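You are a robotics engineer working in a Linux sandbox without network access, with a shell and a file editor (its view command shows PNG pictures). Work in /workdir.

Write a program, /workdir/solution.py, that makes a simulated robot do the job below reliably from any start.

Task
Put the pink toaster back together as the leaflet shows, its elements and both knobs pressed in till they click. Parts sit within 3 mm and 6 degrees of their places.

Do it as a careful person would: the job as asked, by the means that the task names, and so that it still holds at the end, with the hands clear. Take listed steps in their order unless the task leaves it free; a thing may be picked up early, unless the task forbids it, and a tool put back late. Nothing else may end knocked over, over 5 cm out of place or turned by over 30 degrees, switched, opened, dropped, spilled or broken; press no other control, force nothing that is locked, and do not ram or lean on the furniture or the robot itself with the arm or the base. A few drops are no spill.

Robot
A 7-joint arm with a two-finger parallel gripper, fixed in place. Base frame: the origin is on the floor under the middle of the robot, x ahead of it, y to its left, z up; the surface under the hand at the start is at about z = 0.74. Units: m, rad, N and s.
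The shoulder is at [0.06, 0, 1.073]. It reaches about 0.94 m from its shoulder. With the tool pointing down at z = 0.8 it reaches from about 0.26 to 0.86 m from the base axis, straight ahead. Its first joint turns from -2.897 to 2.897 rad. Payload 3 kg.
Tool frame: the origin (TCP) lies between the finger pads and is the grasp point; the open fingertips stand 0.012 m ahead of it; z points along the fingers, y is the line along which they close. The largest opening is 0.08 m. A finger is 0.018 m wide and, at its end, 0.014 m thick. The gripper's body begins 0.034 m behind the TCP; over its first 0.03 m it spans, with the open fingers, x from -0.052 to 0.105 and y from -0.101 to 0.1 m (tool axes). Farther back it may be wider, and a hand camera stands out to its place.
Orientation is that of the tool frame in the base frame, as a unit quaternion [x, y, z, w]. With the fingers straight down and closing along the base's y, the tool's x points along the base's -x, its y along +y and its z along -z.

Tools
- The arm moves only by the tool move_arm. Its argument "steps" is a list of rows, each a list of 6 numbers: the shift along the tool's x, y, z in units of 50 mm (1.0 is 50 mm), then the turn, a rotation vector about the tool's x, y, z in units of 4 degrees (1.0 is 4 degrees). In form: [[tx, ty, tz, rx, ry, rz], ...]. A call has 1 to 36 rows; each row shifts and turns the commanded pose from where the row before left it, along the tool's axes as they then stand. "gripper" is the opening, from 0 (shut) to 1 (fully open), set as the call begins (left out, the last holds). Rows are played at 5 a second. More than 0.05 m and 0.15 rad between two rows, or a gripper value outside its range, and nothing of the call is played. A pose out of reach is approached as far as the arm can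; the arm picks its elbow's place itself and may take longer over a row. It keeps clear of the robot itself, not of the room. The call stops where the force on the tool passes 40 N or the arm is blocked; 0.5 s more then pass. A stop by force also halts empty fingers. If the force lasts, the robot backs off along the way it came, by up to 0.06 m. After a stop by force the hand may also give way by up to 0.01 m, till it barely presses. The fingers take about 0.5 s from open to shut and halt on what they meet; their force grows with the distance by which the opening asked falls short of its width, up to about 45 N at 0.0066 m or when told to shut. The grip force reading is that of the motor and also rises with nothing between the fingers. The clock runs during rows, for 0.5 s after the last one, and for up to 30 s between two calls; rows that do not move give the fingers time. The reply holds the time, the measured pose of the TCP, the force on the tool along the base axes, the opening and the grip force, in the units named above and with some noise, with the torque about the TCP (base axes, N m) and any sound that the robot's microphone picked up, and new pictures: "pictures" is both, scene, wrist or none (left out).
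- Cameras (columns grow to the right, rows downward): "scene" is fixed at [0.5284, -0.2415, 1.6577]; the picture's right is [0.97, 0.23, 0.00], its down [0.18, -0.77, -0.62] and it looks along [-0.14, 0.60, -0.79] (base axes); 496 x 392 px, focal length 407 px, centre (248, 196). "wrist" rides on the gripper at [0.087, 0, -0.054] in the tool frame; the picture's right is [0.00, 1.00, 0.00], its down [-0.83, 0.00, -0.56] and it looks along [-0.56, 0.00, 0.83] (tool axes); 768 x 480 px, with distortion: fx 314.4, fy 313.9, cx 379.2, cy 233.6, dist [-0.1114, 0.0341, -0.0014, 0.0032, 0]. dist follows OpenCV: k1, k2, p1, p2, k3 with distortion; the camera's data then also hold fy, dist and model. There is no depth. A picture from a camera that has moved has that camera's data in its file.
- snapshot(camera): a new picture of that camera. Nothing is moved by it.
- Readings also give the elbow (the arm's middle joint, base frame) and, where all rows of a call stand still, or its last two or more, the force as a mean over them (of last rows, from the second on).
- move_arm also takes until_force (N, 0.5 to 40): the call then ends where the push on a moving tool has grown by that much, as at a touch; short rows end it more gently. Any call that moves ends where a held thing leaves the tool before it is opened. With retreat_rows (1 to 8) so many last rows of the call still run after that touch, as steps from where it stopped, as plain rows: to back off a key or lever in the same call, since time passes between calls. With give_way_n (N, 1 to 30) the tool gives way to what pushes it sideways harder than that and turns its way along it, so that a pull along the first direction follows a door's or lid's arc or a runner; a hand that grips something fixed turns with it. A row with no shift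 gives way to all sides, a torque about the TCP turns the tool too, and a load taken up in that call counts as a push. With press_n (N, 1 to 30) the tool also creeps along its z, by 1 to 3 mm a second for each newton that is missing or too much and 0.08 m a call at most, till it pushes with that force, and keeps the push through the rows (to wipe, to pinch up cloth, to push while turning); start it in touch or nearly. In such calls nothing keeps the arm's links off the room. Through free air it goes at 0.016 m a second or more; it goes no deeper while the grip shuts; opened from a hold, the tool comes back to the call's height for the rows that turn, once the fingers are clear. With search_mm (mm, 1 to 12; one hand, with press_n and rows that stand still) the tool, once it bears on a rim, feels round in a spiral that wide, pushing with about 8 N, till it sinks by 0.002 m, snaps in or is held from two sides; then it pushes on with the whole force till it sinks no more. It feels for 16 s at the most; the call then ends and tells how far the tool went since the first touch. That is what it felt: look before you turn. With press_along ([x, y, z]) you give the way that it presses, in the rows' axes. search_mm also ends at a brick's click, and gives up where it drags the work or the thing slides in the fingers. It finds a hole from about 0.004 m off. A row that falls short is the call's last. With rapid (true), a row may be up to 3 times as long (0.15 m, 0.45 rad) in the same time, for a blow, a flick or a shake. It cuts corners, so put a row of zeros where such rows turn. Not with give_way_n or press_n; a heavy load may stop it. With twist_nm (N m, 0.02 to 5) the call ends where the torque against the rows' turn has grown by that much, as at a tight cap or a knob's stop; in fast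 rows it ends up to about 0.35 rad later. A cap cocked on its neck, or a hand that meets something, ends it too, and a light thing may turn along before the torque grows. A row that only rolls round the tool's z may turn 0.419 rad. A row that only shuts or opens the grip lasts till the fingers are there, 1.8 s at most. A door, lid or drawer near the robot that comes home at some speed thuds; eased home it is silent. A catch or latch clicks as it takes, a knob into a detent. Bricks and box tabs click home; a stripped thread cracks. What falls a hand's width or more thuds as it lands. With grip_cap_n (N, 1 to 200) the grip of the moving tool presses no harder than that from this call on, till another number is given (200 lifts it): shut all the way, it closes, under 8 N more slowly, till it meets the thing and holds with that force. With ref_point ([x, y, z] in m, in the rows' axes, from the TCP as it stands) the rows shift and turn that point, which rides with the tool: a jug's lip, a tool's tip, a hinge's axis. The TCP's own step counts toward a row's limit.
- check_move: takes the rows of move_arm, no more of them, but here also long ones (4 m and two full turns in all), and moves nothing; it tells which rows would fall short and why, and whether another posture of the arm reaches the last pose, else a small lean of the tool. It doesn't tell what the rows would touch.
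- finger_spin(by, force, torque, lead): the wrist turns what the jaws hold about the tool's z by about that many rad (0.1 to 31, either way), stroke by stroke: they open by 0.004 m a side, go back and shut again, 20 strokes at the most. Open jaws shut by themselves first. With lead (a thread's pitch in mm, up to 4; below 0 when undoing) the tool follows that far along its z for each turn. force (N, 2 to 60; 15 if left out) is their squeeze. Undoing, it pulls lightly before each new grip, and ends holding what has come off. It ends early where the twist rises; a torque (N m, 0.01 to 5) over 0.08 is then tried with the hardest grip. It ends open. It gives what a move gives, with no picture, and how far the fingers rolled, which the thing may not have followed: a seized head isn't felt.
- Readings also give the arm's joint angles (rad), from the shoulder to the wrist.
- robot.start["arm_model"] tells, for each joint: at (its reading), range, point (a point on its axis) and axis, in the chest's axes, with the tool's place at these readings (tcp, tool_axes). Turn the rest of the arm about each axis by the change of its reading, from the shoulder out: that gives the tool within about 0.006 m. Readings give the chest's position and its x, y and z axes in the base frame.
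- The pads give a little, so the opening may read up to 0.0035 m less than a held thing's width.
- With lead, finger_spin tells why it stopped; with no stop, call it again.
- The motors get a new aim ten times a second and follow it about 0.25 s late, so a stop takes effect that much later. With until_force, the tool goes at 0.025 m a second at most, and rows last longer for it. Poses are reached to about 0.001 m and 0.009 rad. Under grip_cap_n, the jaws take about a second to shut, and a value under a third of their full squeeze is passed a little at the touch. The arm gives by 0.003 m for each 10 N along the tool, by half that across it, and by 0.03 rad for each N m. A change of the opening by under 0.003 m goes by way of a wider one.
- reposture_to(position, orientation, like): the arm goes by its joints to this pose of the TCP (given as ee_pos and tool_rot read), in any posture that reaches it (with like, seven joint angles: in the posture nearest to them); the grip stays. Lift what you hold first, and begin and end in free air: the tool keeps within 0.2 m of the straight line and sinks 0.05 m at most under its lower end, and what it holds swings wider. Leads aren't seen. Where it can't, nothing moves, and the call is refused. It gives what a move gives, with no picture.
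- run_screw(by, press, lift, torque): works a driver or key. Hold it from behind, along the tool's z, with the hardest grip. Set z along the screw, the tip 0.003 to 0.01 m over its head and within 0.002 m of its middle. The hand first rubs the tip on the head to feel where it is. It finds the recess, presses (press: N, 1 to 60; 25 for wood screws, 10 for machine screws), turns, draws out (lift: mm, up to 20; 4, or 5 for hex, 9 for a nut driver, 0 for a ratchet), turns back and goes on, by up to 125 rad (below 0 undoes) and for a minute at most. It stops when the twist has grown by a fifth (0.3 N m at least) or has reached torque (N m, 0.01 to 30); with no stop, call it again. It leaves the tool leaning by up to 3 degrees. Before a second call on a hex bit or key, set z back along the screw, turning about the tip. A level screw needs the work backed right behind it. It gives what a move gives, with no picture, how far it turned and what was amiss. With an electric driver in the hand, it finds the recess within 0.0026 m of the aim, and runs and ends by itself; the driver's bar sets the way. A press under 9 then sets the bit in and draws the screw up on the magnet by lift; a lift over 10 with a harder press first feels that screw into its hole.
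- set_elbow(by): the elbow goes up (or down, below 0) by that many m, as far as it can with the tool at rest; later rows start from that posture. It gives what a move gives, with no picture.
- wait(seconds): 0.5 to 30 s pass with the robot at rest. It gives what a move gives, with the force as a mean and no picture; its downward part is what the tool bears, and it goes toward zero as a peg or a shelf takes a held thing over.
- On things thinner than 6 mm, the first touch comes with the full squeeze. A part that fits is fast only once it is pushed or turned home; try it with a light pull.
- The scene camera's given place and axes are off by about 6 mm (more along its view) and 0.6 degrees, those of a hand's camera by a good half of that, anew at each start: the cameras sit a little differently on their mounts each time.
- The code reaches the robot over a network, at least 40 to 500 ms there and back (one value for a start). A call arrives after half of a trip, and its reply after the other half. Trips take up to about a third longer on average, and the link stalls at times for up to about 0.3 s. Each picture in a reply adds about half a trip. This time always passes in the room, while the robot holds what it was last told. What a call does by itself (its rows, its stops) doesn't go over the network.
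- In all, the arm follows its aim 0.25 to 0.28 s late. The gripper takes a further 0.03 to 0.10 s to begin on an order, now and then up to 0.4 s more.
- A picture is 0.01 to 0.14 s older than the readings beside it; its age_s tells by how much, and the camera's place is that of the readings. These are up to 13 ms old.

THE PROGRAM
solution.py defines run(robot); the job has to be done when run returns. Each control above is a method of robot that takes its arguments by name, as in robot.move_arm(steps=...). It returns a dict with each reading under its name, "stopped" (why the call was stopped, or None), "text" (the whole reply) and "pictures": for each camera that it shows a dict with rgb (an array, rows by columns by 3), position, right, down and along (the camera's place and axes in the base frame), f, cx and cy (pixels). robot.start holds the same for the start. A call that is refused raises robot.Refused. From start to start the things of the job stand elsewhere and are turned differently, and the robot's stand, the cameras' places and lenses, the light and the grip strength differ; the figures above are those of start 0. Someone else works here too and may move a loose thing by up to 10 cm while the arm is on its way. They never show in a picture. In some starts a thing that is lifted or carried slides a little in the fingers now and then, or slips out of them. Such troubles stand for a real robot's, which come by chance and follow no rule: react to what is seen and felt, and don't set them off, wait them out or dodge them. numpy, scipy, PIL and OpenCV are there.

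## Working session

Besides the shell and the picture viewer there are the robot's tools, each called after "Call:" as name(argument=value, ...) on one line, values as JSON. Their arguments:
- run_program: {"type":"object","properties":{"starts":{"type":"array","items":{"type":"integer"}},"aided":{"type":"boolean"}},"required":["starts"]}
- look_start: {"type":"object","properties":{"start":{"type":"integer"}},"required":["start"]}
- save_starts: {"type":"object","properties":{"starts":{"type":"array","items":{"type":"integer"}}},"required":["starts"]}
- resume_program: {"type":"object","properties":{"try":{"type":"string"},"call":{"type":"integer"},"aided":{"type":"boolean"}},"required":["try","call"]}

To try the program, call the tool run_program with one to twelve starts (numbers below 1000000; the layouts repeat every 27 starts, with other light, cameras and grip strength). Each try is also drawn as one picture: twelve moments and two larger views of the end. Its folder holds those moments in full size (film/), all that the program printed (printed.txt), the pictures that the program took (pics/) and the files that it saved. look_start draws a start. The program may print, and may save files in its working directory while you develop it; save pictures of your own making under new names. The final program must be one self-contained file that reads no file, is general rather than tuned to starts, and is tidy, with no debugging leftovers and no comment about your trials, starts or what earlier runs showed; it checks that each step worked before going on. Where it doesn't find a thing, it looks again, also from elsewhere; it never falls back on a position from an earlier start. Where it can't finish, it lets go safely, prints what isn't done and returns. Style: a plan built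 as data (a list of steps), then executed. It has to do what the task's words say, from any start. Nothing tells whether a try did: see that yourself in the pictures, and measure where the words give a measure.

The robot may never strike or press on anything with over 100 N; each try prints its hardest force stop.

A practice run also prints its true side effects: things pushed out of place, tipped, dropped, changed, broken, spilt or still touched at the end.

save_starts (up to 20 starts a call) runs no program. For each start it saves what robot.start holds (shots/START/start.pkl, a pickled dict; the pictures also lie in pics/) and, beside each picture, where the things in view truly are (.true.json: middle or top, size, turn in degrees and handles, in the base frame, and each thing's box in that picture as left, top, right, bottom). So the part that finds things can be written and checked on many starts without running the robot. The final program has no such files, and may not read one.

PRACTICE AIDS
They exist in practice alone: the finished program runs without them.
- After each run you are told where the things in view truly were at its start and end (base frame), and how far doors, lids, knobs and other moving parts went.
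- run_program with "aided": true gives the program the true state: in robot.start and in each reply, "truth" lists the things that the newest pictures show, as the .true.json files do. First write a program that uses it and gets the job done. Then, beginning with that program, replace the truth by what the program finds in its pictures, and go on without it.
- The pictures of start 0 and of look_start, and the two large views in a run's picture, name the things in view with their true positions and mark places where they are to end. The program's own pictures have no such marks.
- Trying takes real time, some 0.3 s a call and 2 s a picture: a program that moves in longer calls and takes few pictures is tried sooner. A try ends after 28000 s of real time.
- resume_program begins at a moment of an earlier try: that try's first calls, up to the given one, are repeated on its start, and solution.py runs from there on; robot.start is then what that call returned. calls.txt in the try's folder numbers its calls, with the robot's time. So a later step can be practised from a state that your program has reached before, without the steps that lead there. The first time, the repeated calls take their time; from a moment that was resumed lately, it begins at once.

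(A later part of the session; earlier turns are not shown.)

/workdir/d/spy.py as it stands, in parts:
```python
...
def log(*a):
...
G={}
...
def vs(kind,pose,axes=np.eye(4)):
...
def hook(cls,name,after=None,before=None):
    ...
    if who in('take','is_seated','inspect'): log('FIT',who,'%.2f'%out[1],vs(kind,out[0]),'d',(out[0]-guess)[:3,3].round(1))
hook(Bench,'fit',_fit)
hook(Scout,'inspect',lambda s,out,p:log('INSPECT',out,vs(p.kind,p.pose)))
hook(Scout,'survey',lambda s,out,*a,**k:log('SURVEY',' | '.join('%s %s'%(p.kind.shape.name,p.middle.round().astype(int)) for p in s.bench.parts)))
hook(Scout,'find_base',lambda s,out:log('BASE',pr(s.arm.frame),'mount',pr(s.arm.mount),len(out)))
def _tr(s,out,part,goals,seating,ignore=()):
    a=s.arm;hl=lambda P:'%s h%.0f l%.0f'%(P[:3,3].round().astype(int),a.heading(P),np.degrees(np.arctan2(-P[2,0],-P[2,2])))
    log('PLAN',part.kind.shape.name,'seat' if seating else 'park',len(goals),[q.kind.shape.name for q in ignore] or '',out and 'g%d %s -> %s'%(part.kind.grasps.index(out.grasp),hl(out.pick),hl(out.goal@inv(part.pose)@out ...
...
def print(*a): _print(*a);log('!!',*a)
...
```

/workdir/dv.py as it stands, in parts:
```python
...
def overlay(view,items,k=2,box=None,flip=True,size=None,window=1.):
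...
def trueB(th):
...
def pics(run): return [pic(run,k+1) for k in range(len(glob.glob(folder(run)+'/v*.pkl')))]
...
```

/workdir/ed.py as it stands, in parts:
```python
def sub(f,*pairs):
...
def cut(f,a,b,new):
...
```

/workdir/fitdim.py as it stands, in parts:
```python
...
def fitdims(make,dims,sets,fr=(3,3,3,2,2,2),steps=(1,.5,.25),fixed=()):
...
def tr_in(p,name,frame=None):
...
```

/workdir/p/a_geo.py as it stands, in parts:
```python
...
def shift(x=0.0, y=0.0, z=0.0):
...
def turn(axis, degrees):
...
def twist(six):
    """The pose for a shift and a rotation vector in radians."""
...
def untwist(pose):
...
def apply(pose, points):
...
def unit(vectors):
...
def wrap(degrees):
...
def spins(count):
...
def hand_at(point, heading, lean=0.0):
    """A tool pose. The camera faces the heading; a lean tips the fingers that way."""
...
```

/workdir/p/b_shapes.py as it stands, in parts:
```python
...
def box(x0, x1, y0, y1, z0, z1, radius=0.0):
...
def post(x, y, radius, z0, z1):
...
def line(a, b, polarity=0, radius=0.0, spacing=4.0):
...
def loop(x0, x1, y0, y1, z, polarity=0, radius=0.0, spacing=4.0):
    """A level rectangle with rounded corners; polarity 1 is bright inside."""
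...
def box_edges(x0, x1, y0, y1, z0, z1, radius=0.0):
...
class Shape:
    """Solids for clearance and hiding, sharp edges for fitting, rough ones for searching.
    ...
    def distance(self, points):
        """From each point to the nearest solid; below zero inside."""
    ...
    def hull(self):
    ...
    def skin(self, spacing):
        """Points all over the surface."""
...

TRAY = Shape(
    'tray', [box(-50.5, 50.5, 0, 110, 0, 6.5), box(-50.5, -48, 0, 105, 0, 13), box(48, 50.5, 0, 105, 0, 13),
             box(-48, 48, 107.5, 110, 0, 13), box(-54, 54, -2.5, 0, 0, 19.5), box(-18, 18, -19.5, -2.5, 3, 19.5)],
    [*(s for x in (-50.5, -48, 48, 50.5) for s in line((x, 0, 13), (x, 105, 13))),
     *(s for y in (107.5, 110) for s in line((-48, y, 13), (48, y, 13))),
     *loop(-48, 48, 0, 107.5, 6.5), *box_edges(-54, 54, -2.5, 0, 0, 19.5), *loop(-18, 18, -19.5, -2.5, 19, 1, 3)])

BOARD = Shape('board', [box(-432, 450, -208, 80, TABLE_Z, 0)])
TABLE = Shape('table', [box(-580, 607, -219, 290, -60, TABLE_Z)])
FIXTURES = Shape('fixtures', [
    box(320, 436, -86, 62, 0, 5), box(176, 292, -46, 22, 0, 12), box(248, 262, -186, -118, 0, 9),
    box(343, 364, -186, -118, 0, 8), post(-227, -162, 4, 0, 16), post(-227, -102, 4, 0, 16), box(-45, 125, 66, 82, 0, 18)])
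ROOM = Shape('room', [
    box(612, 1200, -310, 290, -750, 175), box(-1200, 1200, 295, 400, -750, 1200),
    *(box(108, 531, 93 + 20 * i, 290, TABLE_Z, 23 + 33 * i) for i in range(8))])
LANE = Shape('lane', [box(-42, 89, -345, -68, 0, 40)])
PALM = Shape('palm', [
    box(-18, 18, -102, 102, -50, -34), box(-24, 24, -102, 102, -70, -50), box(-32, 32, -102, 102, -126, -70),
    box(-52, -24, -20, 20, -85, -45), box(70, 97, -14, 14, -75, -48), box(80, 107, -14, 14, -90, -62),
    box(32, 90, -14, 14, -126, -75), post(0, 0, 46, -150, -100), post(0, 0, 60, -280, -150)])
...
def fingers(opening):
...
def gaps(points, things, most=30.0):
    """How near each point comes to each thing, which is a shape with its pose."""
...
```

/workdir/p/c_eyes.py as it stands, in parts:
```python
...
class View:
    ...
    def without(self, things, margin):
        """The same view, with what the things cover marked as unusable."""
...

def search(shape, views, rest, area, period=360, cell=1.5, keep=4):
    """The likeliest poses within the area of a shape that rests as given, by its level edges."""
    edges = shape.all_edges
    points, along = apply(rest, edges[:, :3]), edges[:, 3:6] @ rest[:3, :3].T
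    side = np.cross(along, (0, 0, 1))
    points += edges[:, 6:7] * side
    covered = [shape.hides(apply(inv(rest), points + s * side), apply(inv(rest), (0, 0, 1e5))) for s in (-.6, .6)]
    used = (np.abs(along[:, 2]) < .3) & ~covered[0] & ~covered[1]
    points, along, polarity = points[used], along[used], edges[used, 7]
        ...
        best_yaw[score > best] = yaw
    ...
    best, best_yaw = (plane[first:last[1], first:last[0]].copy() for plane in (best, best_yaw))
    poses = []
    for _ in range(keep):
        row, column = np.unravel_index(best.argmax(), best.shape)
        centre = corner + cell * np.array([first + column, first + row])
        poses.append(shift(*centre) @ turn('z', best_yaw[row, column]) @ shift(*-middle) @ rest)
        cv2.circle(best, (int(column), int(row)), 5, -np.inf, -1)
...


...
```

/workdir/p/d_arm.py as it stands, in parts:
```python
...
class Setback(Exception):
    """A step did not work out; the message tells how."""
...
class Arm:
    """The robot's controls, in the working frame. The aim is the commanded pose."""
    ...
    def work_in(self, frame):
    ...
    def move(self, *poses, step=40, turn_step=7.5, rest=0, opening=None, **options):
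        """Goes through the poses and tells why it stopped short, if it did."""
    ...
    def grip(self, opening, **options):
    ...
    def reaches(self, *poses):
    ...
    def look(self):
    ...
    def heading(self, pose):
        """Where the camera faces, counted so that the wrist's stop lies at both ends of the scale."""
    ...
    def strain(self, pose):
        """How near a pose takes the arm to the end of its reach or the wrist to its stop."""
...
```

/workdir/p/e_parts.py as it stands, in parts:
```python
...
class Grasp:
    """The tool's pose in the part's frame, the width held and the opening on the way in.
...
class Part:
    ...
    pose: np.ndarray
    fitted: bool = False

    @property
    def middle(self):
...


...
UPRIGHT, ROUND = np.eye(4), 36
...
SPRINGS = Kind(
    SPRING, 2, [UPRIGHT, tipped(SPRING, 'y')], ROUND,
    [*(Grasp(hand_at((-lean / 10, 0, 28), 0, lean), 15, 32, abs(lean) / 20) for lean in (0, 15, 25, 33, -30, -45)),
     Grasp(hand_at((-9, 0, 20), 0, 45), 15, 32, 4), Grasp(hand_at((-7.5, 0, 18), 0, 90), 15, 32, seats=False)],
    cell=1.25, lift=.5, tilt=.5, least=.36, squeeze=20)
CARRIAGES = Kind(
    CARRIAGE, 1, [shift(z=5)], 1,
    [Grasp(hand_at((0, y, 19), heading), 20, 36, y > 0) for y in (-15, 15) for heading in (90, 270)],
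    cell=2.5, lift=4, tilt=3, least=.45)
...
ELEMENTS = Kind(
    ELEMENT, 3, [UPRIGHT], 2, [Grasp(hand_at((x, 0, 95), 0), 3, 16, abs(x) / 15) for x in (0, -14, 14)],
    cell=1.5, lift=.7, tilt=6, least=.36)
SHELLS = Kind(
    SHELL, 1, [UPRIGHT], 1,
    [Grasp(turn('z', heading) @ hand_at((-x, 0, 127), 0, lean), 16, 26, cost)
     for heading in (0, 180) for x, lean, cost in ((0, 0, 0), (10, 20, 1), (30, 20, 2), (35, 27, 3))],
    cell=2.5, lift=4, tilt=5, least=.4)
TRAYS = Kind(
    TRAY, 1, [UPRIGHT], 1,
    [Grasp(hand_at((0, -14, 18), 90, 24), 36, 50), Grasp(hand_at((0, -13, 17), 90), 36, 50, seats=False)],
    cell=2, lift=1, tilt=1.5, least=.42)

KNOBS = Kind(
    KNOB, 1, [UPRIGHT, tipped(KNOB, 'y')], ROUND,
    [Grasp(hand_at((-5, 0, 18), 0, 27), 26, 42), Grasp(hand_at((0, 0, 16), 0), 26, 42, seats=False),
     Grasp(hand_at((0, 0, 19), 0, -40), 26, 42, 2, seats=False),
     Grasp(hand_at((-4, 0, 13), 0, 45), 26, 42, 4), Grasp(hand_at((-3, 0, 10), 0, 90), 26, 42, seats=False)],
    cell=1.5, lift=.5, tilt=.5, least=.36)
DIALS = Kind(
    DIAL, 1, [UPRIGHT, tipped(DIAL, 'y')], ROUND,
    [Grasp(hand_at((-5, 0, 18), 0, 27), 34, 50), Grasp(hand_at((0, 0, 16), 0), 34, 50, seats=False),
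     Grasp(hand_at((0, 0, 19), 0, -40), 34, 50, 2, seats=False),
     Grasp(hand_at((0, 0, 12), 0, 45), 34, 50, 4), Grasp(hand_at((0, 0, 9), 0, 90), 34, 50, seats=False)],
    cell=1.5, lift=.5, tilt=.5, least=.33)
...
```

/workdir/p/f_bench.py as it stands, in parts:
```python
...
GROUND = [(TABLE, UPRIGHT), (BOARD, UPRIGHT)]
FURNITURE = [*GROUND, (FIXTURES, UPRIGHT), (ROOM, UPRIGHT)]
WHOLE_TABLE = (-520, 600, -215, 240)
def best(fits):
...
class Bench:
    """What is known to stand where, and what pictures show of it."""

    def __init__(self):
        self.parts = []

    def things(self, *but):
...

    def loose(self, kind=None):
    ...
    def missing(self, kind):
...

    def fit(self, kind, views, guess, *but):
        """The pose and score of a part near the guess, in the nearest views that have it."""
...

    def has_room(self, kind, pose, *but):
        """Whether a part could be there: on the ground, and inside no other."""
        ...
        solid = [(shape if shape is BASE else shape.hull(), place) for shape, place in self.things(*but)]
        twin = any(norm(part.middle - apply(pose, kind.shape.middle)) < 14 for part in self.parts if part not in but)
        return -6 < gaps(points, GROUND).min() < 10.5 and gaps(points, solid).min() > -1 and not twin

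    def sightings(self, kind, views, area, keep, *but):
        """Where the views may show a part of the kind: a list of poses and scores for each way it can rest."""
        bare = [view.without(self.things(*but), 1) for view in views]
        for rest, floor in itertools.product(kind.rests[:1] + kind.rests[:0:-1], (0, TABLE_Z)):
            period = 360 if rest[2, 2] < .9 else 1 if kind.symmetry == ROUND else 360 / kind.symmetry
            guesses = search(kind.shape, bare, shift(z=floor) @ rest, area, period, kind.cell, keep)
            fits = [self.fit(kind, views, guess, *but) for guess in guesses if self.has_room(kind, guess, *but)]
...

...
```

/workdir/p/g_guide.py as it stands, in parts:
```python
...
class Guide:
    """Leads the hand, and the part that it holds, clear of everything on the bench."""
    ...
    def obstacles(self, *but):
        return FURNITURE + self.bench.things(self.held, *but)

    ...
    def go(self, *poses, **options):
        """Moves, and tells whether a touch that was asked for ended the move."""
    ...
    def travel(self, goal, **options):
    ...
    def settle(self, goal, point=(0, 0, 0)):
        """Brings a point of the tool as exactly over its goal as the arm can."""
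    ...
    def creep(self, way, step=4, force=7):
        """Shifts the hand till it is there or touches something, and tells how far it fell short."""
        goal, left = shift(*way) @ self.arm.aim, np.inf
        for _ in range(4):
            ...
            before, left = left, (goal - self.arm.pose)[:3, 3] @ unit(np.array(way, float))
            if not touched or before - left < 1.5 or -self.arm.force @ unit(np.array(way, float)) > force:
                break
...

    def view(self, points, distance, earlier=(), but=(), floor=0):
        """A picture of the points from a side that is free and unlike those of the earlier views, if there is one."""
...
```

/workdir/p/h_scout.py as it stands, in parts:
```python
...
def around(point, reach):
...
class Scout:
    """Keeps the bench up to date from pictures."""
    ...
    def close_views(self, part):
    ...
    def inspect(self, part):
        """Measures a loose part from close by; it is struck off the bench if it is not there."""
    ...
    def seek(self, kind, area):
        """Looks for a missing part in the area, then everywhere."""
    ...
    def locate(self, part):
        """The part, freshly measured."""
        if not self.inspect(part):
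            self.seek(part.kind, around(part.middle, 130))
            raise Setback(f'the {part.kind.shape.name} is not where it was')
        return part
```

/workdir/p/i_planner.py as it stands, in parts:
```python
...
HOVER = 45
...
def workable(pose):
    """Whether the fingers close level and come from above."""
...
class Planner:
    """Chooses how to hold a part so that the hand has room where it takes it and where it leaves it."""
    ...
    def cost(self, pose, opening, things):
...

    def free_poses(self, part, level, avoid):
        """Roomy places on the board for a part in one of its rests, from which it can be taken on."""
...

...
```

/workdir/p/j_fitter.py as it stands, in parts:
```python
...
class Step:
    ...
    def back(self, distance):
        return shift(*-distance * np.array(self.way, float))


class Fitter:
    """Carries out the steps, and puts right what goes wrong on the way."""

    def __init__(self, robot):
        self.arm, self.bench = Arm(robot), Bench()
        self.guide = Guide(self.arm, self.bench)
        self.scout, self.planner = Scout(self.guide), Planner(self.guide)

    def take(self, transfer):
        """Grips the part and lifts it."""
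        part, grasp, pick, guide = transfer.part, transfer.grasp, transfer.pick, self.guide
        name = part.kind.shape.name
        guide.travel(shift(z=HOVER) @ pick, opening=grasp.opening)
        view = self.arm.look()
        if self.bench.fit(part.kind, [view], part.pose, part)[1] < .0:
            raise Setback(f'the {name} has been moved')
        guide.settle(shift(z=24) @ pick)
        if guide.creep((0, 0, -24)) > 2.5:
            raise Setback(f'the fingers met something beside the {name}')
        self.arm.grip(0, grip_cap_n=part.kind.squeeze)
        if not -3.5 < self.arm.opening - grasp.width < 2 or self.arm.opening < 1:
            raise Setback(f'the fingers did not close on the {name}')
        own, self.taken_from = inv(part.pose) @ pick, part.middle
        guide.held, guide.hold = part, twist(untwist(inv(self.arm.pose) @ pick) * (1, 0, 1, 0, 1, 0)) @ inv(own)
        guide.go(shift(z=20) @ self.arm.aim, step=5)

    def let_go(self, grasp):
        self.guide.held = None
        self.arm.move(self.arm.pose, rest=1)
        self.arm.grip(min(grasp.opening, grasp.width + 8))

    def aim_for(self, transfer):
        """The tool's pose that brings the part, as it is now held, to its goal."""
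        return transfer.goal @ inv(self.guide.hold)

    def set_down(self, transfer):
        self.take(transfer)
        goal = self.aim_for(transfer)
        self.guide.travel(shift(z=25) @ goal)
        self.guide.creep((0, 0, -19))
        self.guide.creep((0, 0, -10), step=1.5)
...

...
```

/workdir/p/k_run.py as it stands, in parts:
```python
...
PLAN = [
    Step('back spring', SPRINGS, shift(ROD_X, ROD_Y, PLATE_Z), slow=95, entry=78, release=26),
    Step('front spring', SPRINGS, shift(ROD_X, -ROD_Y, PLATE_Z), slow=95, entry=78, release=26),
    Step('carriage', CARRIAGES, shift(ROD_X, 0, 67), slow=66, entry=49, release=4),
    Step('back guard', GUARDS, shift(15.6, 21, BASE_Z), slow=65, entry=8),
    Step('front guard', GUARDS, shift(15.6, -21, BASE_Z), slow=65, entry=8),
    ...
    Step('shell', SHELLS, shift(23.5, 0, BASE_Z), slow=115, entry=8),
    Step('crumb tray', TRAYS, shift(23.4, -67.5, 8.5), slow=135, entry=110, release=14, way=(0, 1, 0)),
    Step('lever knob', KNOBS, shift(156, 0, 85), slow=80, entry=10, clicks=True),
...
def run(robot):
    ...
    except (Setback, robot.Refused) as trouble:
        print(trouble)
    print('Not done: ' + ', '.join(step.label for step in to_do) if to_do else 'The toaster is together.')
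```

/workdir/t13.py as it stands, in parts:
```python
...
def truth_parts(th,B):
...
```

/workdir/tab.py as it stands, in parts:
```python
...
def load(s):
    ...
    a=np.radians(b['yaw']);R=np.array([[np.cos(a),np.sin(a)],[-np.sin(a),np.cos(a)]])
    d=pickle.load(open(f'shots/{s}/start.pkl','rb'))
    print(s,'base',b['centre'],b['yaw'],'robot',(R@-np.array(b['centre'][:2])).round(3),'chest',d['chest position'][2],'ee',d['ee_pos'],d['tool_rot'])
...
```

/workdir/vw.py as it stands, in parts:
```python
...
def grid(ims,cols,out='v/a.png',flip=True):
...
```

View /workdir/v/a.png

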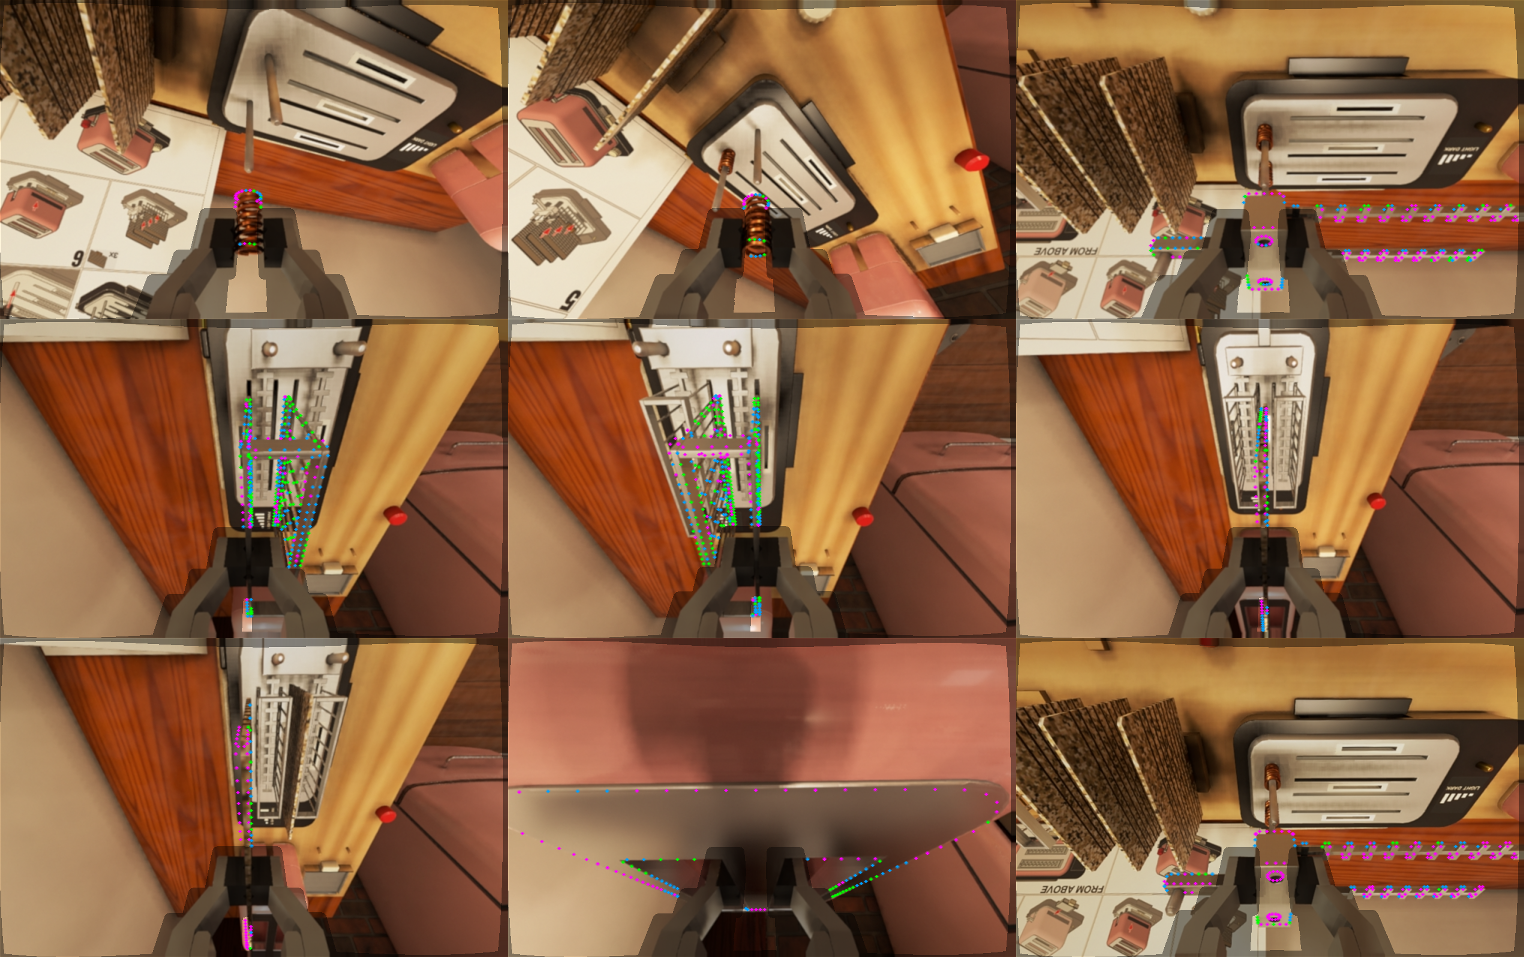

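```bash
cd /workdir
cat > t16.py <<'E'
from t13 import *
def make(w=13,f=6.5,p=19.5,h=19,L=110,hw=18,hl=19.5,x=50.5,t=2.5,pw=54,pt=2.5):
    return Shape('tray', [box(-x, x, 0, L, 0, f), box(-x, t-x, 0, 105, 0, w), box(x-t, x, 0, 105, 0, w),
             box(t-x, x-t, L-t, L, 0, w), box(-pw, pw, -pt, 0, 0, p), box(-hw, hw, -hl, -pt, 3, h)],
    [*(s for xx in (-x, t-x, x-t, x) for s in line((xx, 0, w), (xx, 105, w))),
     *(s for y in (L-t, L) for s in line((t-x, y, w), (x-t, y, w))),
     *loop(t-x, x-t, 0, L-t, f), *box_edges(-pw, pw, -pt, 0, 0, p), *loop(-hw, hw, -hl, -pt, h, 1, 3)])
P=[p for p in pics(29) if p['step']=='crumb tray'];sets=[];ims=[]
for i in range(0,15,3):
    V=[view(p) for p in P[i:i+3]];c,y,t,z=tr_in(P[i],'tray')[0];print(c,y,z)
    sets.append([V,shift(c[0],c[1],0)@turn('z',y)@shift(0,-45.25)])
d=fitdims(make,dict(w=13,f=6.5,p=19.5,h=19,L=110,hw=18,hl=19.5,x=50.5,t=2.5,pw=54,pt=2.5),sets,fr=(3,3,.01,.01,.01,2))
for s in sets[:2]:
    for v in s[0]: ims.append(overlay(v,[(make(**d),s[1])],k=1.3,size=(380,300)))
grid(ims,3,flip=False)
E
python3 t16.py
```

```text
[-333.22 -132.     10.18] 90.02944913871909 [0.108, 0.13, 0.02]
[-360.21 -138.01   10.18] 0.029449138719058965 [0.108, 0.13, 0.02]
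[-361.21 -138.01   10.18] 0.029449138719058965 [0.108, 0.13, 0.02]
[-360.21 -138.01   10.18] 0.029449138719058965 [0.108, 0.13, 0.02]
[-359.21 -138.01   10.18] 0.029449138719058965 [0.108, 0.13, 0.02]
start 0.448
0.572 {'w': 12.0, 'f': 5.5, 'p': 20.5, 'h': 18, 'L': 109.5, 'hw': 18, 'hl': 19.5, 'x': 51.0, 't': 3.0, 'pw': 54, 'pt': 2.75} ['[-287.5 -132.1    0. ] rv[90. -0. -0.]', '[-360.1 -183.8   -0. ] rv[-0. -0.  0.]', '[-361.7 -183.1   -0. ] rv[-0.1  0.   0. ]']
```

View /workdir/v/a.png

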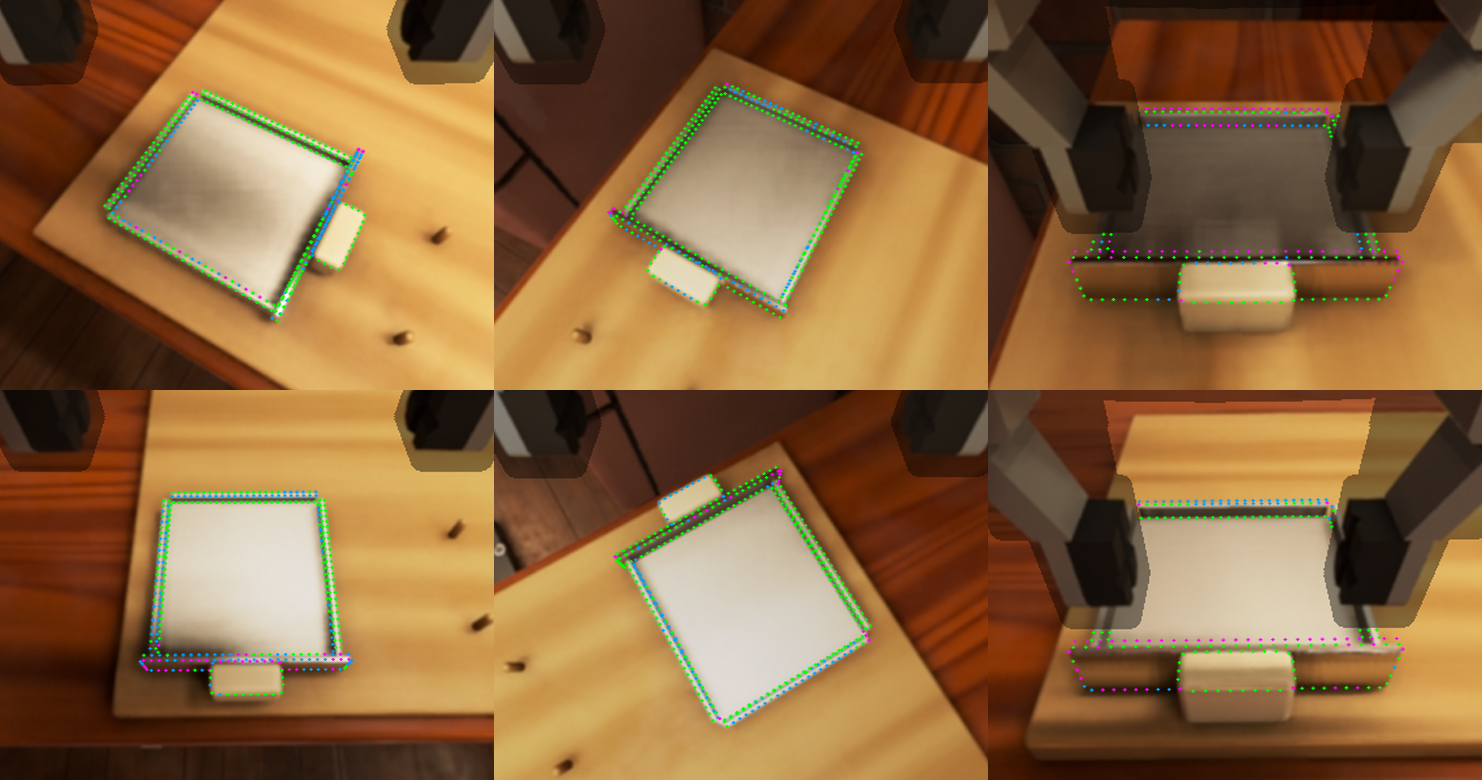

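```bash
cd /workdir; cat > /tmp/e.py <<'E'
from ed import *
cut('p/b_shapes.py',"TRAY = Shape(","BOARD = Shape",'''TRAY = Shape(
    'tray', [box(-51, 51, 0, 109.5, 0, 5.5), box(-51, -48, 0, 105, 0, 12), box(48, 51, 0, 105, 0, 12),
             box(-48, 48, 106.5, 109.5, 0, 12), box(-54, 54, -2.75, 0, 0, 20), box(-18, 18, -19.5, -2.75, 3, 18)],
    [*(s for x in (-51, -48, 48, 51) for s in line((x, 0, 12), (x, 105, 12))),
     *(s for y in (106.5, 109.5) for s in line((-48, y, 12), (48, y, 12))),
     *loop(-48, 48, 0, 106.5, 5.5), *box_edges(-54, 54, -2.75, 0, 0, 20), *loop(-18, 18, -19.5, -2.75, 18, 1, 3)])

''')
cut('p/b_shapes.py',"FIXTURES = Shape(","ROOM = Shape",'''HOLDERS = Shape('holders', [box(320, 436, -86, 62, 0, 5), box(176, 292, -46, 22, 0, 12), box(248, 262, -186, -118, 0, 9),
                            box(343, 364, -186, -118, 0, 8), box(-45, 125, 66, 82, 0, 18)])
PEGS = Shape('pegs', [post(-227, -162, 4, 0, 16), post(-227, -102, 4, 0, 16)])
''')
sub('p/c_eyes.py',('period=360, cell=1.5, keep=4):\n    """The likeliest poses within the area of a shape that rests as given, by its level edges."""',
 'period=360, cell=1.5, keep=4, barred=()):\n    """The likeliest poses of a shape that rests as given, by its level edges: in the area, off the barred solids."""'),
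 ("    poses = []\n    for _ in range(keep):","""    xs, ys = (corner[i] + cell * np.arange(first, last[i]) for i in (0, 1))
    for x0, x1, y0, y1, *_ in barred:
        best[np.ix_((y0 < ys) & (ys < y1), (x0 < xs) & (xs < x1))] = -np.inf
    poses = []
    for _ in range(keep):"""),
 ("""        centre = corner + cell * np.array([first + column, first + row])
        poses.append(shift(*centre) @""","""        poses.append(shift(xs[column], ys[row]) @"""))
sub('p/e_parts.py',("""[Grasp(hand_at((0, -14, 18), 90, 24), 36, 50), Grasp(hand_at((0, -13, 17), 90), 36, 50, seats=False)],
    cell=2, lift=1,""","""[Grasp(hand_at((0, -18.5, 19), 90, 30), 36, 50), Grasp(hand_at((0, -14, 17), 90), 36, 50, seats=False)],
    cell=2, lift=.5,"""),
 ("    fitted: bool = False\n","    fitted: bool = False\n    misses: int = 0\n"))
sub('p/f_bench.py',("FURNITURE = [*GROUND, (FIXTURES, UPRIGHT), (ROOM, UPRIGHT)]","FIXTURES = [(HOLDERS, UPRIGHT), (PEGS, UPRIGHT), (ROOM, UPRIGHT)]"),
 ('"""What is known to stand where, and what pictures show of it."""','"""What is known to stand where, and what pictures show of it. At a mirage the fingers found nothing."""'),
 ("        self.parts = []\n","        self.parts, self.mirages = [], []\n"),
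 ("""        twin = any(norm(part.middle - apply(pose, kind.shape.middle)) < 14 for part in self.parts if part not in but)
""","""        known = [part for part in self.parts + self.mirages if part not in but]
        twin = any(norm(part.middle - apply(pose, kind.shape.middle)) < 14 for part in known)
"""),
 ("""        bare = [view.without(self.things(*but), 1) for view in views]
""","""        bare = [view.without(self.things(*but), 1) for view in views]
        barred = [*ROOM.solids, *(HOLDERS.solids if kind.symmetry == ROUND else ())]
"""),("period, kind.cell, keep)","period, kind.cell, keep, barred)"),
 ("""    def has_room(self""",'''    def shows(self, part, views):
        """Whether the views show the part where it is thought to be."""
        shape = part.kind.shape
        pose, score = refine(shape, views, part.pose, (2, 2, 1, 1, 1, 1.5), (3, 2, 1.5, 1), self.things(part))
        return score > .7 * part.kind.least and norm(apply(pose, shape.middle) - part.middle) < 3.5

    def has_room(self'''))
sub('p/g_guide.py',("return FURNITURE + self.bench","return GROUND + FIXTURES + self.bench"),
 ("goal, left = shift(*way) @ self.arm.aim, np.inf","goal, left, heard = shift(*way) @ self.arm.aim, np.inf, self.arm.heard"),
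 ("            if not touched or before - left < 1.5 or -self.arm.force @ unit(np.array(way, float)) > force:",
  "            pushing = -self.arm.force @ unit(np.array(way, float)) > force\n            if not touched or pushing or before - left < 1.5 or self.arm.heard != heard:"))
sub('p/h_scout.py',("""        if not self.inspect(part):
            self.seek(part.kind, around(part.middle, 130))
            raise Setback(f'the {part.kind.shape.name} is not where it was')
        return part
""","""        if not self.inspect(part):
            self.seek(part.kind, around(part.middle, 130))
            raise Setback(f'the {part.kind.shape.name} is not where it was')
        return part

    def verify(self, part):
        \"\"\"Makes sure from where the hand is, or else from elsewhere, that the part has not been moved.\"\"\"
        if not self.bench.shows(part, [self.arm.look()]):
            before, here = part.middle, self.arm.aim
            if norm(self.locate(part).middle - before) > 2.5:
                raise Setback(f'the {part.kind.shape.name} has been moved')
            self.guide.travel(here)
"""))
cut('p/i_planner.py',"    def free_poses(self",None,'''    def onward_cost(self, part, pose, level):
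        """How hard it would be to take the part on from a parking place."""
        kind, things = part.kind, self.guide.obstacles(part)
        grasps = [grasp for grasp in kind.grasps if (
            any(workable(better @ grasp.pose) for better in kind.rests[:level]) if level else grasp.seats)]
        hands = [(pose @ spin @ grasp.pose, grasp) for spin in spins(min(kind.symmetry, 12)) for grasp in grasps]
        hands = sorted((hand for hand in hands if workable(hand[0])), key=lambda hand: self.arm.strain(hand[0]))
        return min((self.cost(hand, grasp.opening, things) for hand, grasp in hands[:4]), default=np.inf)

    def free_poses(self, part, level, avoid):
        """Roomy places on the board for a part in one of its rests, from which it can be taken on."""
        kind, rest = part.kind, part.kind.rests[level]
        turns = spins(1 if kind.symmetry == ROUND and level == 0 else 12)
        centred = shift(*-apply(rest, kind.shape.middle)[:2]) @ rest
        things = [*FIXTURES, *self.bench.things(part), *avoid, *[(LANE, UPRIGHT)] * (kind in (KNOBS, DIALS))]
        poses = [shift(x, y) @ spin @ centred for x in range(-400, 421, 20) for y in range(-175, 61, 20) for spin in turns]
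        points = np.array([apply(pose, kind.shape.hull().skin(40)) for pose in poses])
        middles = points.mean(1, keepdims=True)
        firm = (np.abs(middles + .7 * (points - middles) - BOARD.middle) < BOARD.size / 2 - 8)[..., :2]
        room = gaps(points.reshape(-1, 3), things, 70).min(0).reshape(len(poses), -1).min(1)
        costs = (70 - room) / 8 + norm(middles[:, 0] - part.middle, axis=1) / 150
        free = [i for i in np.argsort(costs) if room[i] > 10 and firm[i].all()]
        goals = ((poses[i], costs[i] + self.onward_cost(part, poses[i], level)) for i in free[:150])
        return list(itertools.islice((goal for goal in goals if goal[1] < np.inf), 5 * len(turns)))

    def parking(self, part, avoid=(), ignore=()):
        """The way to put a part on a free place, as near upright as one grasp can bring it."""
        levels = range(len(part.kind.rests))
        transfers = (self.transfer(part, self.free_poses(part, level, avoid), False, ignore) for level in levels)
        return next(filter(None, transfers), None)

    def blocker(self, part, goals):
        """A loose neighbour that keeps the hand from the part, with the room that the hand needs there."""
        neighbours = [other for other in self.bench.loose() if other is not part and other.kind is not ELEMENTS]
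        for other in sorted(neighbours, key=lambda other: norm(other.middle - part.middle))[:4]:
            transfer = self.transfer(part, goals, True, [other]) or self.parking(part, ignore=[other])
            if transfer:
                return other, [(PALM, transfer.pick), (fingers(round(transfer.grasp.opening)), transfer.pick)]
        raise Setback(f'there is no way to take the {part.kind.shape.name}')
''')
cut('p/j_fitter.py',"class Fitter:",None,'''class Fitter:
    """Carries out the steps, and puts right what goes wrong on the way."""

    def __init__(self, robot):
        self.arm, self.bench = Arm(robot), Bench()
        self.guide = Guide(self.arm, self.bench)
        self.scout, self.planner = Scout(self.guide), Planner(self.guide)
        self.taken_from = None

    def take(self, transfer):
        """Grips the part and lifts it."""
        part, grasp, pick, guide = transfer.part, transfer.grasp, transfer.pick, self.guide
        name = part.kind.shape.name
        guide.travel(shift(z=HOVER) @ pick, opening=grasp.opening)
        self.scout.verify(part)
        guide.go(opening=grasp.opening, rest=2)
        guide.settle(shift(z=24) @ pick)
        if guide.creep((0, 0, -24)) > 2.5:
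            raise Setback(f'the fingers met something beside the {name}')
        self.arm.grip(0, grip_cap_n=part.kind.squeeze)
        if not max(1, grasp.width - 3.5) < self.arm.opening < grasp.width + 2:
            self.arm.grip(grasp.opening)
            self.bench.note_miss(part)
            raise Setback(f'the fingers did not close on the {name}')
        own, self.taken_from = inv(part.pose) @ pick, part.pose
        guide.held, guide.hold = part, twist(untwist(inv(self.arm.pose) @ pick) * (1, 0, 1, 0, 1, 0)) @ inv(own)
        guide.go(shift(z=20) @ self.arm.aim, step=5)

    def let_go(self, way_out):
        self.guide.held = None
        self.arm.move(self.arm.pose, rest=1)
        self.arm.grip(self.arm.opening + 9)
        self.guide.go(way_out @ self.arm.aim, step=8)

    def aim_for(self, pose):
        """The tool's pose that brings the part, as it is now held, to the given one."""
        return pose @ inv(self.guide.hold)

    def set_down(self, pose):
        self.guide.travel(shift(z=25) @ self.aim_for(pose))
        self.guide.creep((0, 0, -19))
        self.guide.creep((0, 0, -10), step=1.5)
        self.let_go(shift(z=40))

    def park(self, part, avoid=()):
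        """Puts a part on a free place, if there is a way to."""
        transfer = self.planner.parking(part, avoid)
        if transfer:
            self.take(transfer)
            self.set_down(transfer.goal)
        return bool(transfer)

    def clear_away(self, part, avoid=()):
        if not self.park(self.scout.locate(part), avoid):
            raise Setback(f'the {part.kind.shape.name} is in the way and cannot be moved')

    def advance(self, step, distance, pace, force=7):
        """Goes on till the part is so far from its seat or touches; tells how far it then is."""
        self.guide.creep((step.short(self.guide.held) - distance) * np.array(step.way, float), pace, force)
        return step.short(self.guide.held)

    def clicked(self):
        return self.arm.heard.rfind('snap') > self.arm.heard.rfind('pop')

    def feed(self, step, seat):
        """Leads the held part into its seat by feel, and tells whether it got there."""
        guide, goal, foot = self.guide, self.aim_for(seat), self.guide.hold[:3, 3]
        guide.settle(step.back(step.slow) @ goal, foot)
        if self.advance(step, step.entry + 4, 5) > step.entry + 7:
            return False
        guide.settle(step.back(step.entry + 4) @ goal, foot)
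        self.arm.heard = ''
        for _ in range(3):
            if self.advance(step, max(step.entry - 5, step.release - 2), 1.5) < step.entry - 3 or self.clicked():
                break
            guide.go(rest=10, press_n=12, search_mm=3, press_along=list(np.array(step.way) @ self.arm.pose[:3, :3]))
        if not step.clicks:
            return self.advance(step, step.release - 2, 1.5 if step.entry < 20 else 4) < step.release + 2.5
        for force in (7, 14, 25):
            if not self.clicked():
                self.advance(step, -6, 1, force)
        return self.clicked()

    def insert(self, step, transfer):
        self.take(transfer)
        seat = step.back(-step.release) @ transfer.goal
        for _ in range(3):
            self.guide.travel(step.back(step.slow) @ self.aim_for(seat))
            self.arm.look()
            if self.feed(step, seat):
                self.let_go(step.back(40))
                transfer.part.pose = seat
                return
            self.guide.go(step.back(step.slow - step.short(transfer.part)) @ self.arm.pose, step=8)
        raise Setback(f'the {step.kind.shape.name} does not go in')

    def is_seated(self, step, part):
        if step.clicks:
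            return self.clicked()
        return self.bench.shows(part, [self.arm.look()]) or self.bench.shows(part, self.scout.close_views(part))

    def choose(self, step, goals):
        """The part for a step, freshly measured: one that the hand can get at, if there is any."""
        if not self.bench.loose(step.kind):
            self.scout.seek(step.kind, WHOLE_TABLE)
        parts = sorted(self.bench.loose(step.kind), key=lambda part: norm(part.middle))
        if not parts:
            raise Setback(f'no {step.kind.shape.name} is to be seen')
        free = (part for part in parts if len(parts) > 1 and self.planner.transfer(part, goals, seating=True))
        return self.scout.locate(next(free, parts[0]))

    def work_toward(self, step):
        """Makes one move toward the end of a step, and tells whether the step is done."""
        if step.kind is TRAYS:
            for other in self.bench.loose(KNOBS) + self.bench.loose(DIALS):
                if LANE.distance(apply(self.scout.locate(other).pose, other.kind.shape.skin(8))).min() < 0:
                    self.clear_away(other)
                    return False
        goals = [(step.back(step.release) @ step.seat, 0)]
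        part = self.choose(step, goals)
        if step.holds(part):
            part.fitted = True
        elif transfer := self.planner.transfer(part, goals, seating=True):
            self.insert(step, transfer)
            part.fitted = self.is_seated(step, part)
        elif not self.park(part):
            self.clear_away(*self.planner.blocker(part, goals))
        return part.fitted

    def recover(self):
        """Frees the hand after a setback, and looks for a part that it has lost."""
        part = self.guide.held
        if part and self.arm.opening > 1:
            self.set_down(self.taken_from)
            return
        self.guide.held = None
        self.arm.move(shift(z=50) @ self.arm.pose, step=10)
        if part:
            self.bench.parts.remove(part)
            ends = np.array([part.pose[:2, 3], self.taken_from[:2, 3]])
            self.scout.seek(part.kind, np.c_[ends.min(0) - 100, ends.max(0) + 100].ravel())

    def complete(self, step):
        troubled = False
        for _ in range(10):
            try:
                if troubled:
                    self.recover()
                troubled = False
                if self.work_toward(step):
                    return True
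            except (Setback, self.arm.robot.Refused) as setback:
                print(f'{step.label}: {setback}')
                troubled = True
        return False

    def withdraw(self):
        """Lets go of anything that is still held, as low as it can, and takes the hand up out of the way."""
        if self.guide.held:
            self.arm.move(shift(z=-self.guide.held.middle[2]) @ self.arm.aim, step=4, until_force=7)
            self.arm.grip(self.arm.opening + 9)
        self.arm.move(shift(z=max(0, 260 - self.arm.aim[2, 3])) @ self.arm.aim, step=15, rest=2)
''')
sub('p/j_fitter.py',('''        return shift(*-distance * np.array(self.way, float))
''','''        return shift(*-distance * np.array(self.way, float))

    def short(self, part):
        """How far a part still is from the seat, along the way in."""
        return (apply(self.seat, self.kind.shape.middle) - part.middle) @ self.way

    def holds(self, part):
        """Whether a part that needs no click already sits in the seat."""
        near = norm(apply(self.seat, self.kind.shape.middle) - part.middle) < 5
        return near and abs(self.short(part)) < 2.5 and not self.clicks
'''))
sub('p/f_bench.py',("    def fit(self",'''    def note_miss(self, part):
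        part.misses += 1
        if part.misses > 2:
            self.parts.remove(part)
            self.mirages.append(part)

    def fit(self'''))
sub('p/k_run.py',("shift(23.4, -67.5, 8.5), slow=135, entry=110, release=14,","shift(23.4, -67.5, 9), slow=135, entry=110,"),
("        print(trouble)\n","        print(trouble)\n    fitter.withdraw()\n"))
sub('d/spy.py',("hook(Bench,'fit',_fit)","""hook(Bench,'fit',_fit)
hook(Bench,'shows',lambda s,out,p,V:log('SHOWS',out,'%.2f'%G['ref'][1],vs(p.kind,p.pose),'d',(G['ref'][0]-p.pose)[:3,3].round(1)))
_refine=refine
def refine(*a,**k): G['ref']=_refine(*a,**k);return G['ref']"""))
E
python3 /tmp/e.py; grep -n "FURNITURE\|FIXTURES" p/*.py
cat > t17.py <<'E'
"offline planning test on the true layouts"
from t13 import *
def make_ik(start):
    m=start['arm_model'];J=m['joints'] if isinstance(m,dict) and 'joints' in m else m
    return m
if __name__=='__main__':
    d=pickle.load(open('shots/0/start.pkl','rb'));print(str(d['arm_model'])[:1500])
E
python3 t17.py
```

```text
p/f_bench.py:6:FIXTURES = [(HOLDERS, UPRIGHT), (PEGS, UPRIGHT), (ROOM, UPRIGHT)]
p/g_guide.py:16:        return GROUND + FIXTURES + self.bench.things(self.held, *but)
p/i_planner.py:76:        things = [*FIXTURES, *self.bench.things(part), *avoid, *[(LANE, UPRIGHT)] * (kind in (KNOBS, DIALS))]
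{'at': [1.34687, -0.12654, 0.06091, 2.28289, 0.00925, 0.98541, 1.40237], 'range': [[-2.86234, 2.86234], [-1.72788, 1.72788], [-2.86234, 2.86234], [0.10472, 3.03687], [-2.86234, 2.86234], [-0.57596, 3.12414], [-3.64774, 2.07694]], 'point': [[0.06, 0.0, 0.0], [0.06, 0.0, 0.0], [0.0511, -0.0389, 0.3135], [0.0644, 0.0419, 0.3239], [0.125, 0.4024, 0.1803], [0.125, 0.4024, 0.1803], [0.1397, 0.4891, 0.0733]], 'axis': [[0.0, 0.0, 1.0], [-0.9751, 0.222, 0.0], [-0.028, -0.123, 0.992], [-0.9866, 0.1627, -0.0077], [0.1398, 0.8215, -0.5528], [-0.9858, 0.1677, 0.0], [0.0, -0.0003, -1.0]], 'slides': [False, False, False, False, False, False, False], 'tcp': [0.1397, 0.4891, -0.0267], 'tool_axes': [[-1.0, 0.0, 0.0], [0.0, 1.0, -0.0003], [0.0, -0.0003, -1.0]]}
```

```bash
cd /workdir; cat > t17.py <<'E'
"offline planning test on the true layouts: t17.py [layouts]"
from t13 import *
from scipy.optimize import least_squares
M=pickle.load(open('shots/0/start.pkl','rb'))['arm_model'];Q0=np.array(M['at']);RG=np.array(M['range']);PT=np.array(M['point'])*1e3;AX=np.array(M['axis'])
T0=shift(*np.array(M['tcp'])*1e3);T0[:3,:3]=np.array(M['tool_axes']).T
def fk(q):
    T=shift(z=1073)
    for a,p,d in zip(AX,PT,q-Q0): T=T@shift(*p)@twist(np.r_[0,0,0,unit(a)*d])@shift(*-p)
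    return T@T0
def ik(T):
    q=Q0.copy();q[0]=np.arctan2(T[1,3],T[0,3]-60);q[1]=.7;q[3]=1.4;q[5]=.9
    q[6]=np.clip(np.radians(wrap(np.degrees(q[0]-np.arctan2(-T[0,1],T[1,1]))+45)-45),-3.6,2.0)
    r=least_squares(lambda q:np.r_[untwist(inv(fk(q))@T)*(1,1,1,200,200,200),q[2]*.05],q,bounds=RG.T,max_nfev=40)
    return norm(r.fun[:6])<1,r.x
EXTRA={1:[(SPRINGS,(-290,95))],6:[(SPRINGS,(-290,95))],14:[(SPRINGS,(-283,88))],19:[(SPRINGS,(-290,95)),(KNOBS,(-200,100))]}
def pose_of(k,c,y,t,z):
    if k is CARRIAGES: return shift(*c[:2],8)@turn('z',y)@shift(38)
    if k is TRAYS: return shift(*c[:2],0)@turn('z',y)@shift(0,-45.25)
    if t>60: return shift(*c[:2],0 if BOARD.distance(c[None]*(1,1,0))[0]<1 else -12)@turn('z',y)@k.rests[-1]
    return shift(*c)@turn('z',y)@shift(*-k.shape.middle)
def hl(a,P): return '%s h%.0f l%.0f'%(P[:3,3].round().astype(int),a.heading(P),np.degrees(np.arctan2(-P[2,0],-P[2,2])))
def sim(s,verbose=False,edit=None):
    th=tab.load(s);B=trueB(th);st=pickle.load(open(f'shots/{s}/start.pkl','rb'))
    f=Fitter(types.SimpleNamespace(start=st,Refused=KeyError));a=f.arm;a.work_in(B);a.aim=hand_at((0,0,250),90)
    a.reaches=lambda *P:ik(B@P[-1])[0];f.guide.reaches=lambda P:a.reaches(P)
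    f.bench.parts=[Part(p[0],pose_of(*p)) for p in truth_parts(th,B)]
    for k,c in EXTRA.get(s,[]):
        if f.bench.missing(k): f.bench.parts.append(Part(k,shift(*c,-12)))
    for k,P in ((SHELLS,shift(-312,6)),(TRAYS,shift(-288,-132)@turn('z',90))):
        if f.bench.missing(k): f.bench.parts.append(Part(k,P))
    if edit: edit(f)
    out=[];f.scout.locate=lambda p:p;f.scout.seek=lambda *a:None;f.recover=lambda:1/0
    def take(t): f.t=t
    def down(P): t=f.t;out.append('PARK %s %s>%s'%(t.part.kind.shape.name,hl(a,t.pick),hl(a,t.goal@inv(t.part.pose)@t.pick)));t.part.pose=P
    def ins(step,t):
        H=t.goal@inv(t.part.pose)@t.pick;c=f.planner.cost(t.pick,t.grasp.opening,f.guide.obstacles(t.part)),f.planner.cost(H,t.grasp.width+8,f.guide.obstacles(t.part))
        if verbose or max(c)>9: out.append('%s %s>%s c%.0f,%.0f'%(step.label,hl(a,t.pick),hl(a,H),*c))
        t.part.pose=step.back(-step.release)@t.goal
    f.take,f.set_down,f.insert,f.is_seated=take,down,ins,lambda *a:True
    t0=time.time()
    for step in PLAN:
        try:
            for i in range(6):
                if f.work_toward(step): break
            else: out.append('LOOP '+step.label);break
        except Setback as e: out.append('FAIL %s: %s'%(step.label,e));break
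    print(s,'%.0fs'%(time.time()-t0),' | '.join(out),flush=True)
if __name__=='__main__':
    for s in sys.argv[1:]: sim(int(s),'V' in os.environ)
E
export OMP_NUM_THREADS=1 OPENBLAS_NUM_THREADS=1; (python3 t17.py $(seq 0 2 26) > o1.txt 2>&1 & python3 t17.py $(seq 1 2 26) > o2.txt 2>&1; wait); sort -n o1.txt o2.txt | cut -c1-520
```

```text
Still running in the background as job /tmp/bash_jobs.1000/874152d33510 (pid 2813).
```

```bash
cd /workdir; sort -n o1.txt o2.txt | cut -c1-520
```

```text
0 52s PARK shell [-312    6  127] h180 l0>[  80 -155  127] h180 l0 | PARK dial [ -58 -187   16] h162 l0>[-140 -175   16] h170 l0 | FAIL lever knob: there is no way to take the knob
1 136s PARK shell [-302    6  127] h180 l20>[-175 -124  127] h120 l20 | PARK shell [-180 -115  127] h120 l0>[-180 -115  127] h120 l0 | PARK shell [-180 -115  127] h120 l0>[-180 -115  127] h120 l0 | PARK shell [-180 -115  127] h120 l0>[-180 -115  127] h120 l0 | PARK shell [-180 -115  127] h120 l0>[-180 -115  127] h120 l0 | PARK shell [-180 -115  127] h120 l0>[-180 -115  127] h120 l0 | LOOP front spring
2 15s 
3 40s FAIL front spring: the shell is in the way and cannot be moved
4 35s PARK guard [507 -73  11] h240 l-36>[ 125 -183   87] h120 l54 | PARK guard [ 151 -157   82] h30 l-45>[ 100 -175   74] h180 l45 | PARK tray [-275 -132   17] h180 l0>[-301 -135   17] h180 l0
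5 43s PARK shell [-282    6  127] h180 l20>[ 110 -155  127] h180 l20 | PARK tray [-275 -132   17] h180 l0>[-301 -115   17] h180 l0 | dial [-169 -160   18] h182 l27>[-116  -23   48] h10 l27 c3,9
6 44s PARK shell [-302    6  127] h180 l20>[ -10 -155  127] h180 l20
7 20s PARK dial [ -41 -193   16] h165 l0>[-140 -175   16] h180 l0
8 74s FAIL front guard: there is no way to take the guard
9 20s PARK knob [ -52 -201   16] h165 l0>[-120 -175   16] h170 l0 | dial [-165 -104   18] h110 l27>[-116  -23   48] h10 l27 c4,9
10 25s PARK knob [  46 -202   16] h152 l0>[ 160 -175   16] h140 l0
11 26s PARK dial [ 105 -192   16] h153 l0>[ 160 -175   16] h140 l0
12 67s FAIL front guard: there is no way to take the guard
13 83s FAIL front guard: there is no way to take the guard
14 172s PARK shell [-302    6  127] h180 l20>[ -90 -155  127] h180 l20 | PARK shell [-100 -155  127] h180 l0>[-100 -155  127] h180 l0 | PARK shell [-100 -155  127] h180 l0>[-100 -155  127] h180 l0 | PARK shell [-100 -155  127] h180 l0>[-100 -155  127] h180 l0 | PARK shell [-100 -155  127] h180 l0>[-100 -155  127] h180 l0 | PARK shell [-100 -155  127] h180 l0>[-100 -155  127] h180 l0 | LOOP front spring
15 22s PARK dial [   4 -190   16] h172 l0>[-140 -175   16] h190 l0
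16 21s PARK knob [ -13 -177   16] h161 l0>[-140 -175   16] h180 l0
17 90s PARK shell [-312    6  127] h180 l0>[  80 -155  127] h180 l0 | PARK tray [-275 -132   17] h180 l0>[-360  -76   17] h270 l0 | PARK tray [-360  -76   17] h270 l0>[-360  -76   17] h270 l0 | PARK tray [-360  -76   17] h270 l0>[-360  -76   17] h270 l0 | PARK tray [-360  -76   17] h270 l0>[-360  -76   17] h270 l0 | PARK tray [-360  -76   17] h270 l0>[-360  -76   17] h270 l0 | PARK tray [-360  -76   17] h270 l0>[-360  -76   17] h270 l0 | LOOP crumb tray
18 38s PARK guard [506 -39  11] h121 l-45>[ 140 -185   82] h90 l45 | PARK guard [ 104 -175   82] h180 l-45>[ 100 -175   74] h180 l45 | PARK tray [-275 -132   17] h180 l0>[-360 -194   17] h90 l0
19 57s PARK shell [-302    6  127] h180 l20>[-175 -124  127] h120 l20 | PARK dial [ -46 -178   16] h167 l0>[-140 -175   16] h170 l0 | PARK knob [-200  100    4] h90 l0>[-280   25   16] h170 l0
21 20s PARK tray [-275 -132   17] h180 l0>[-301 -155   17] h180 l0
```

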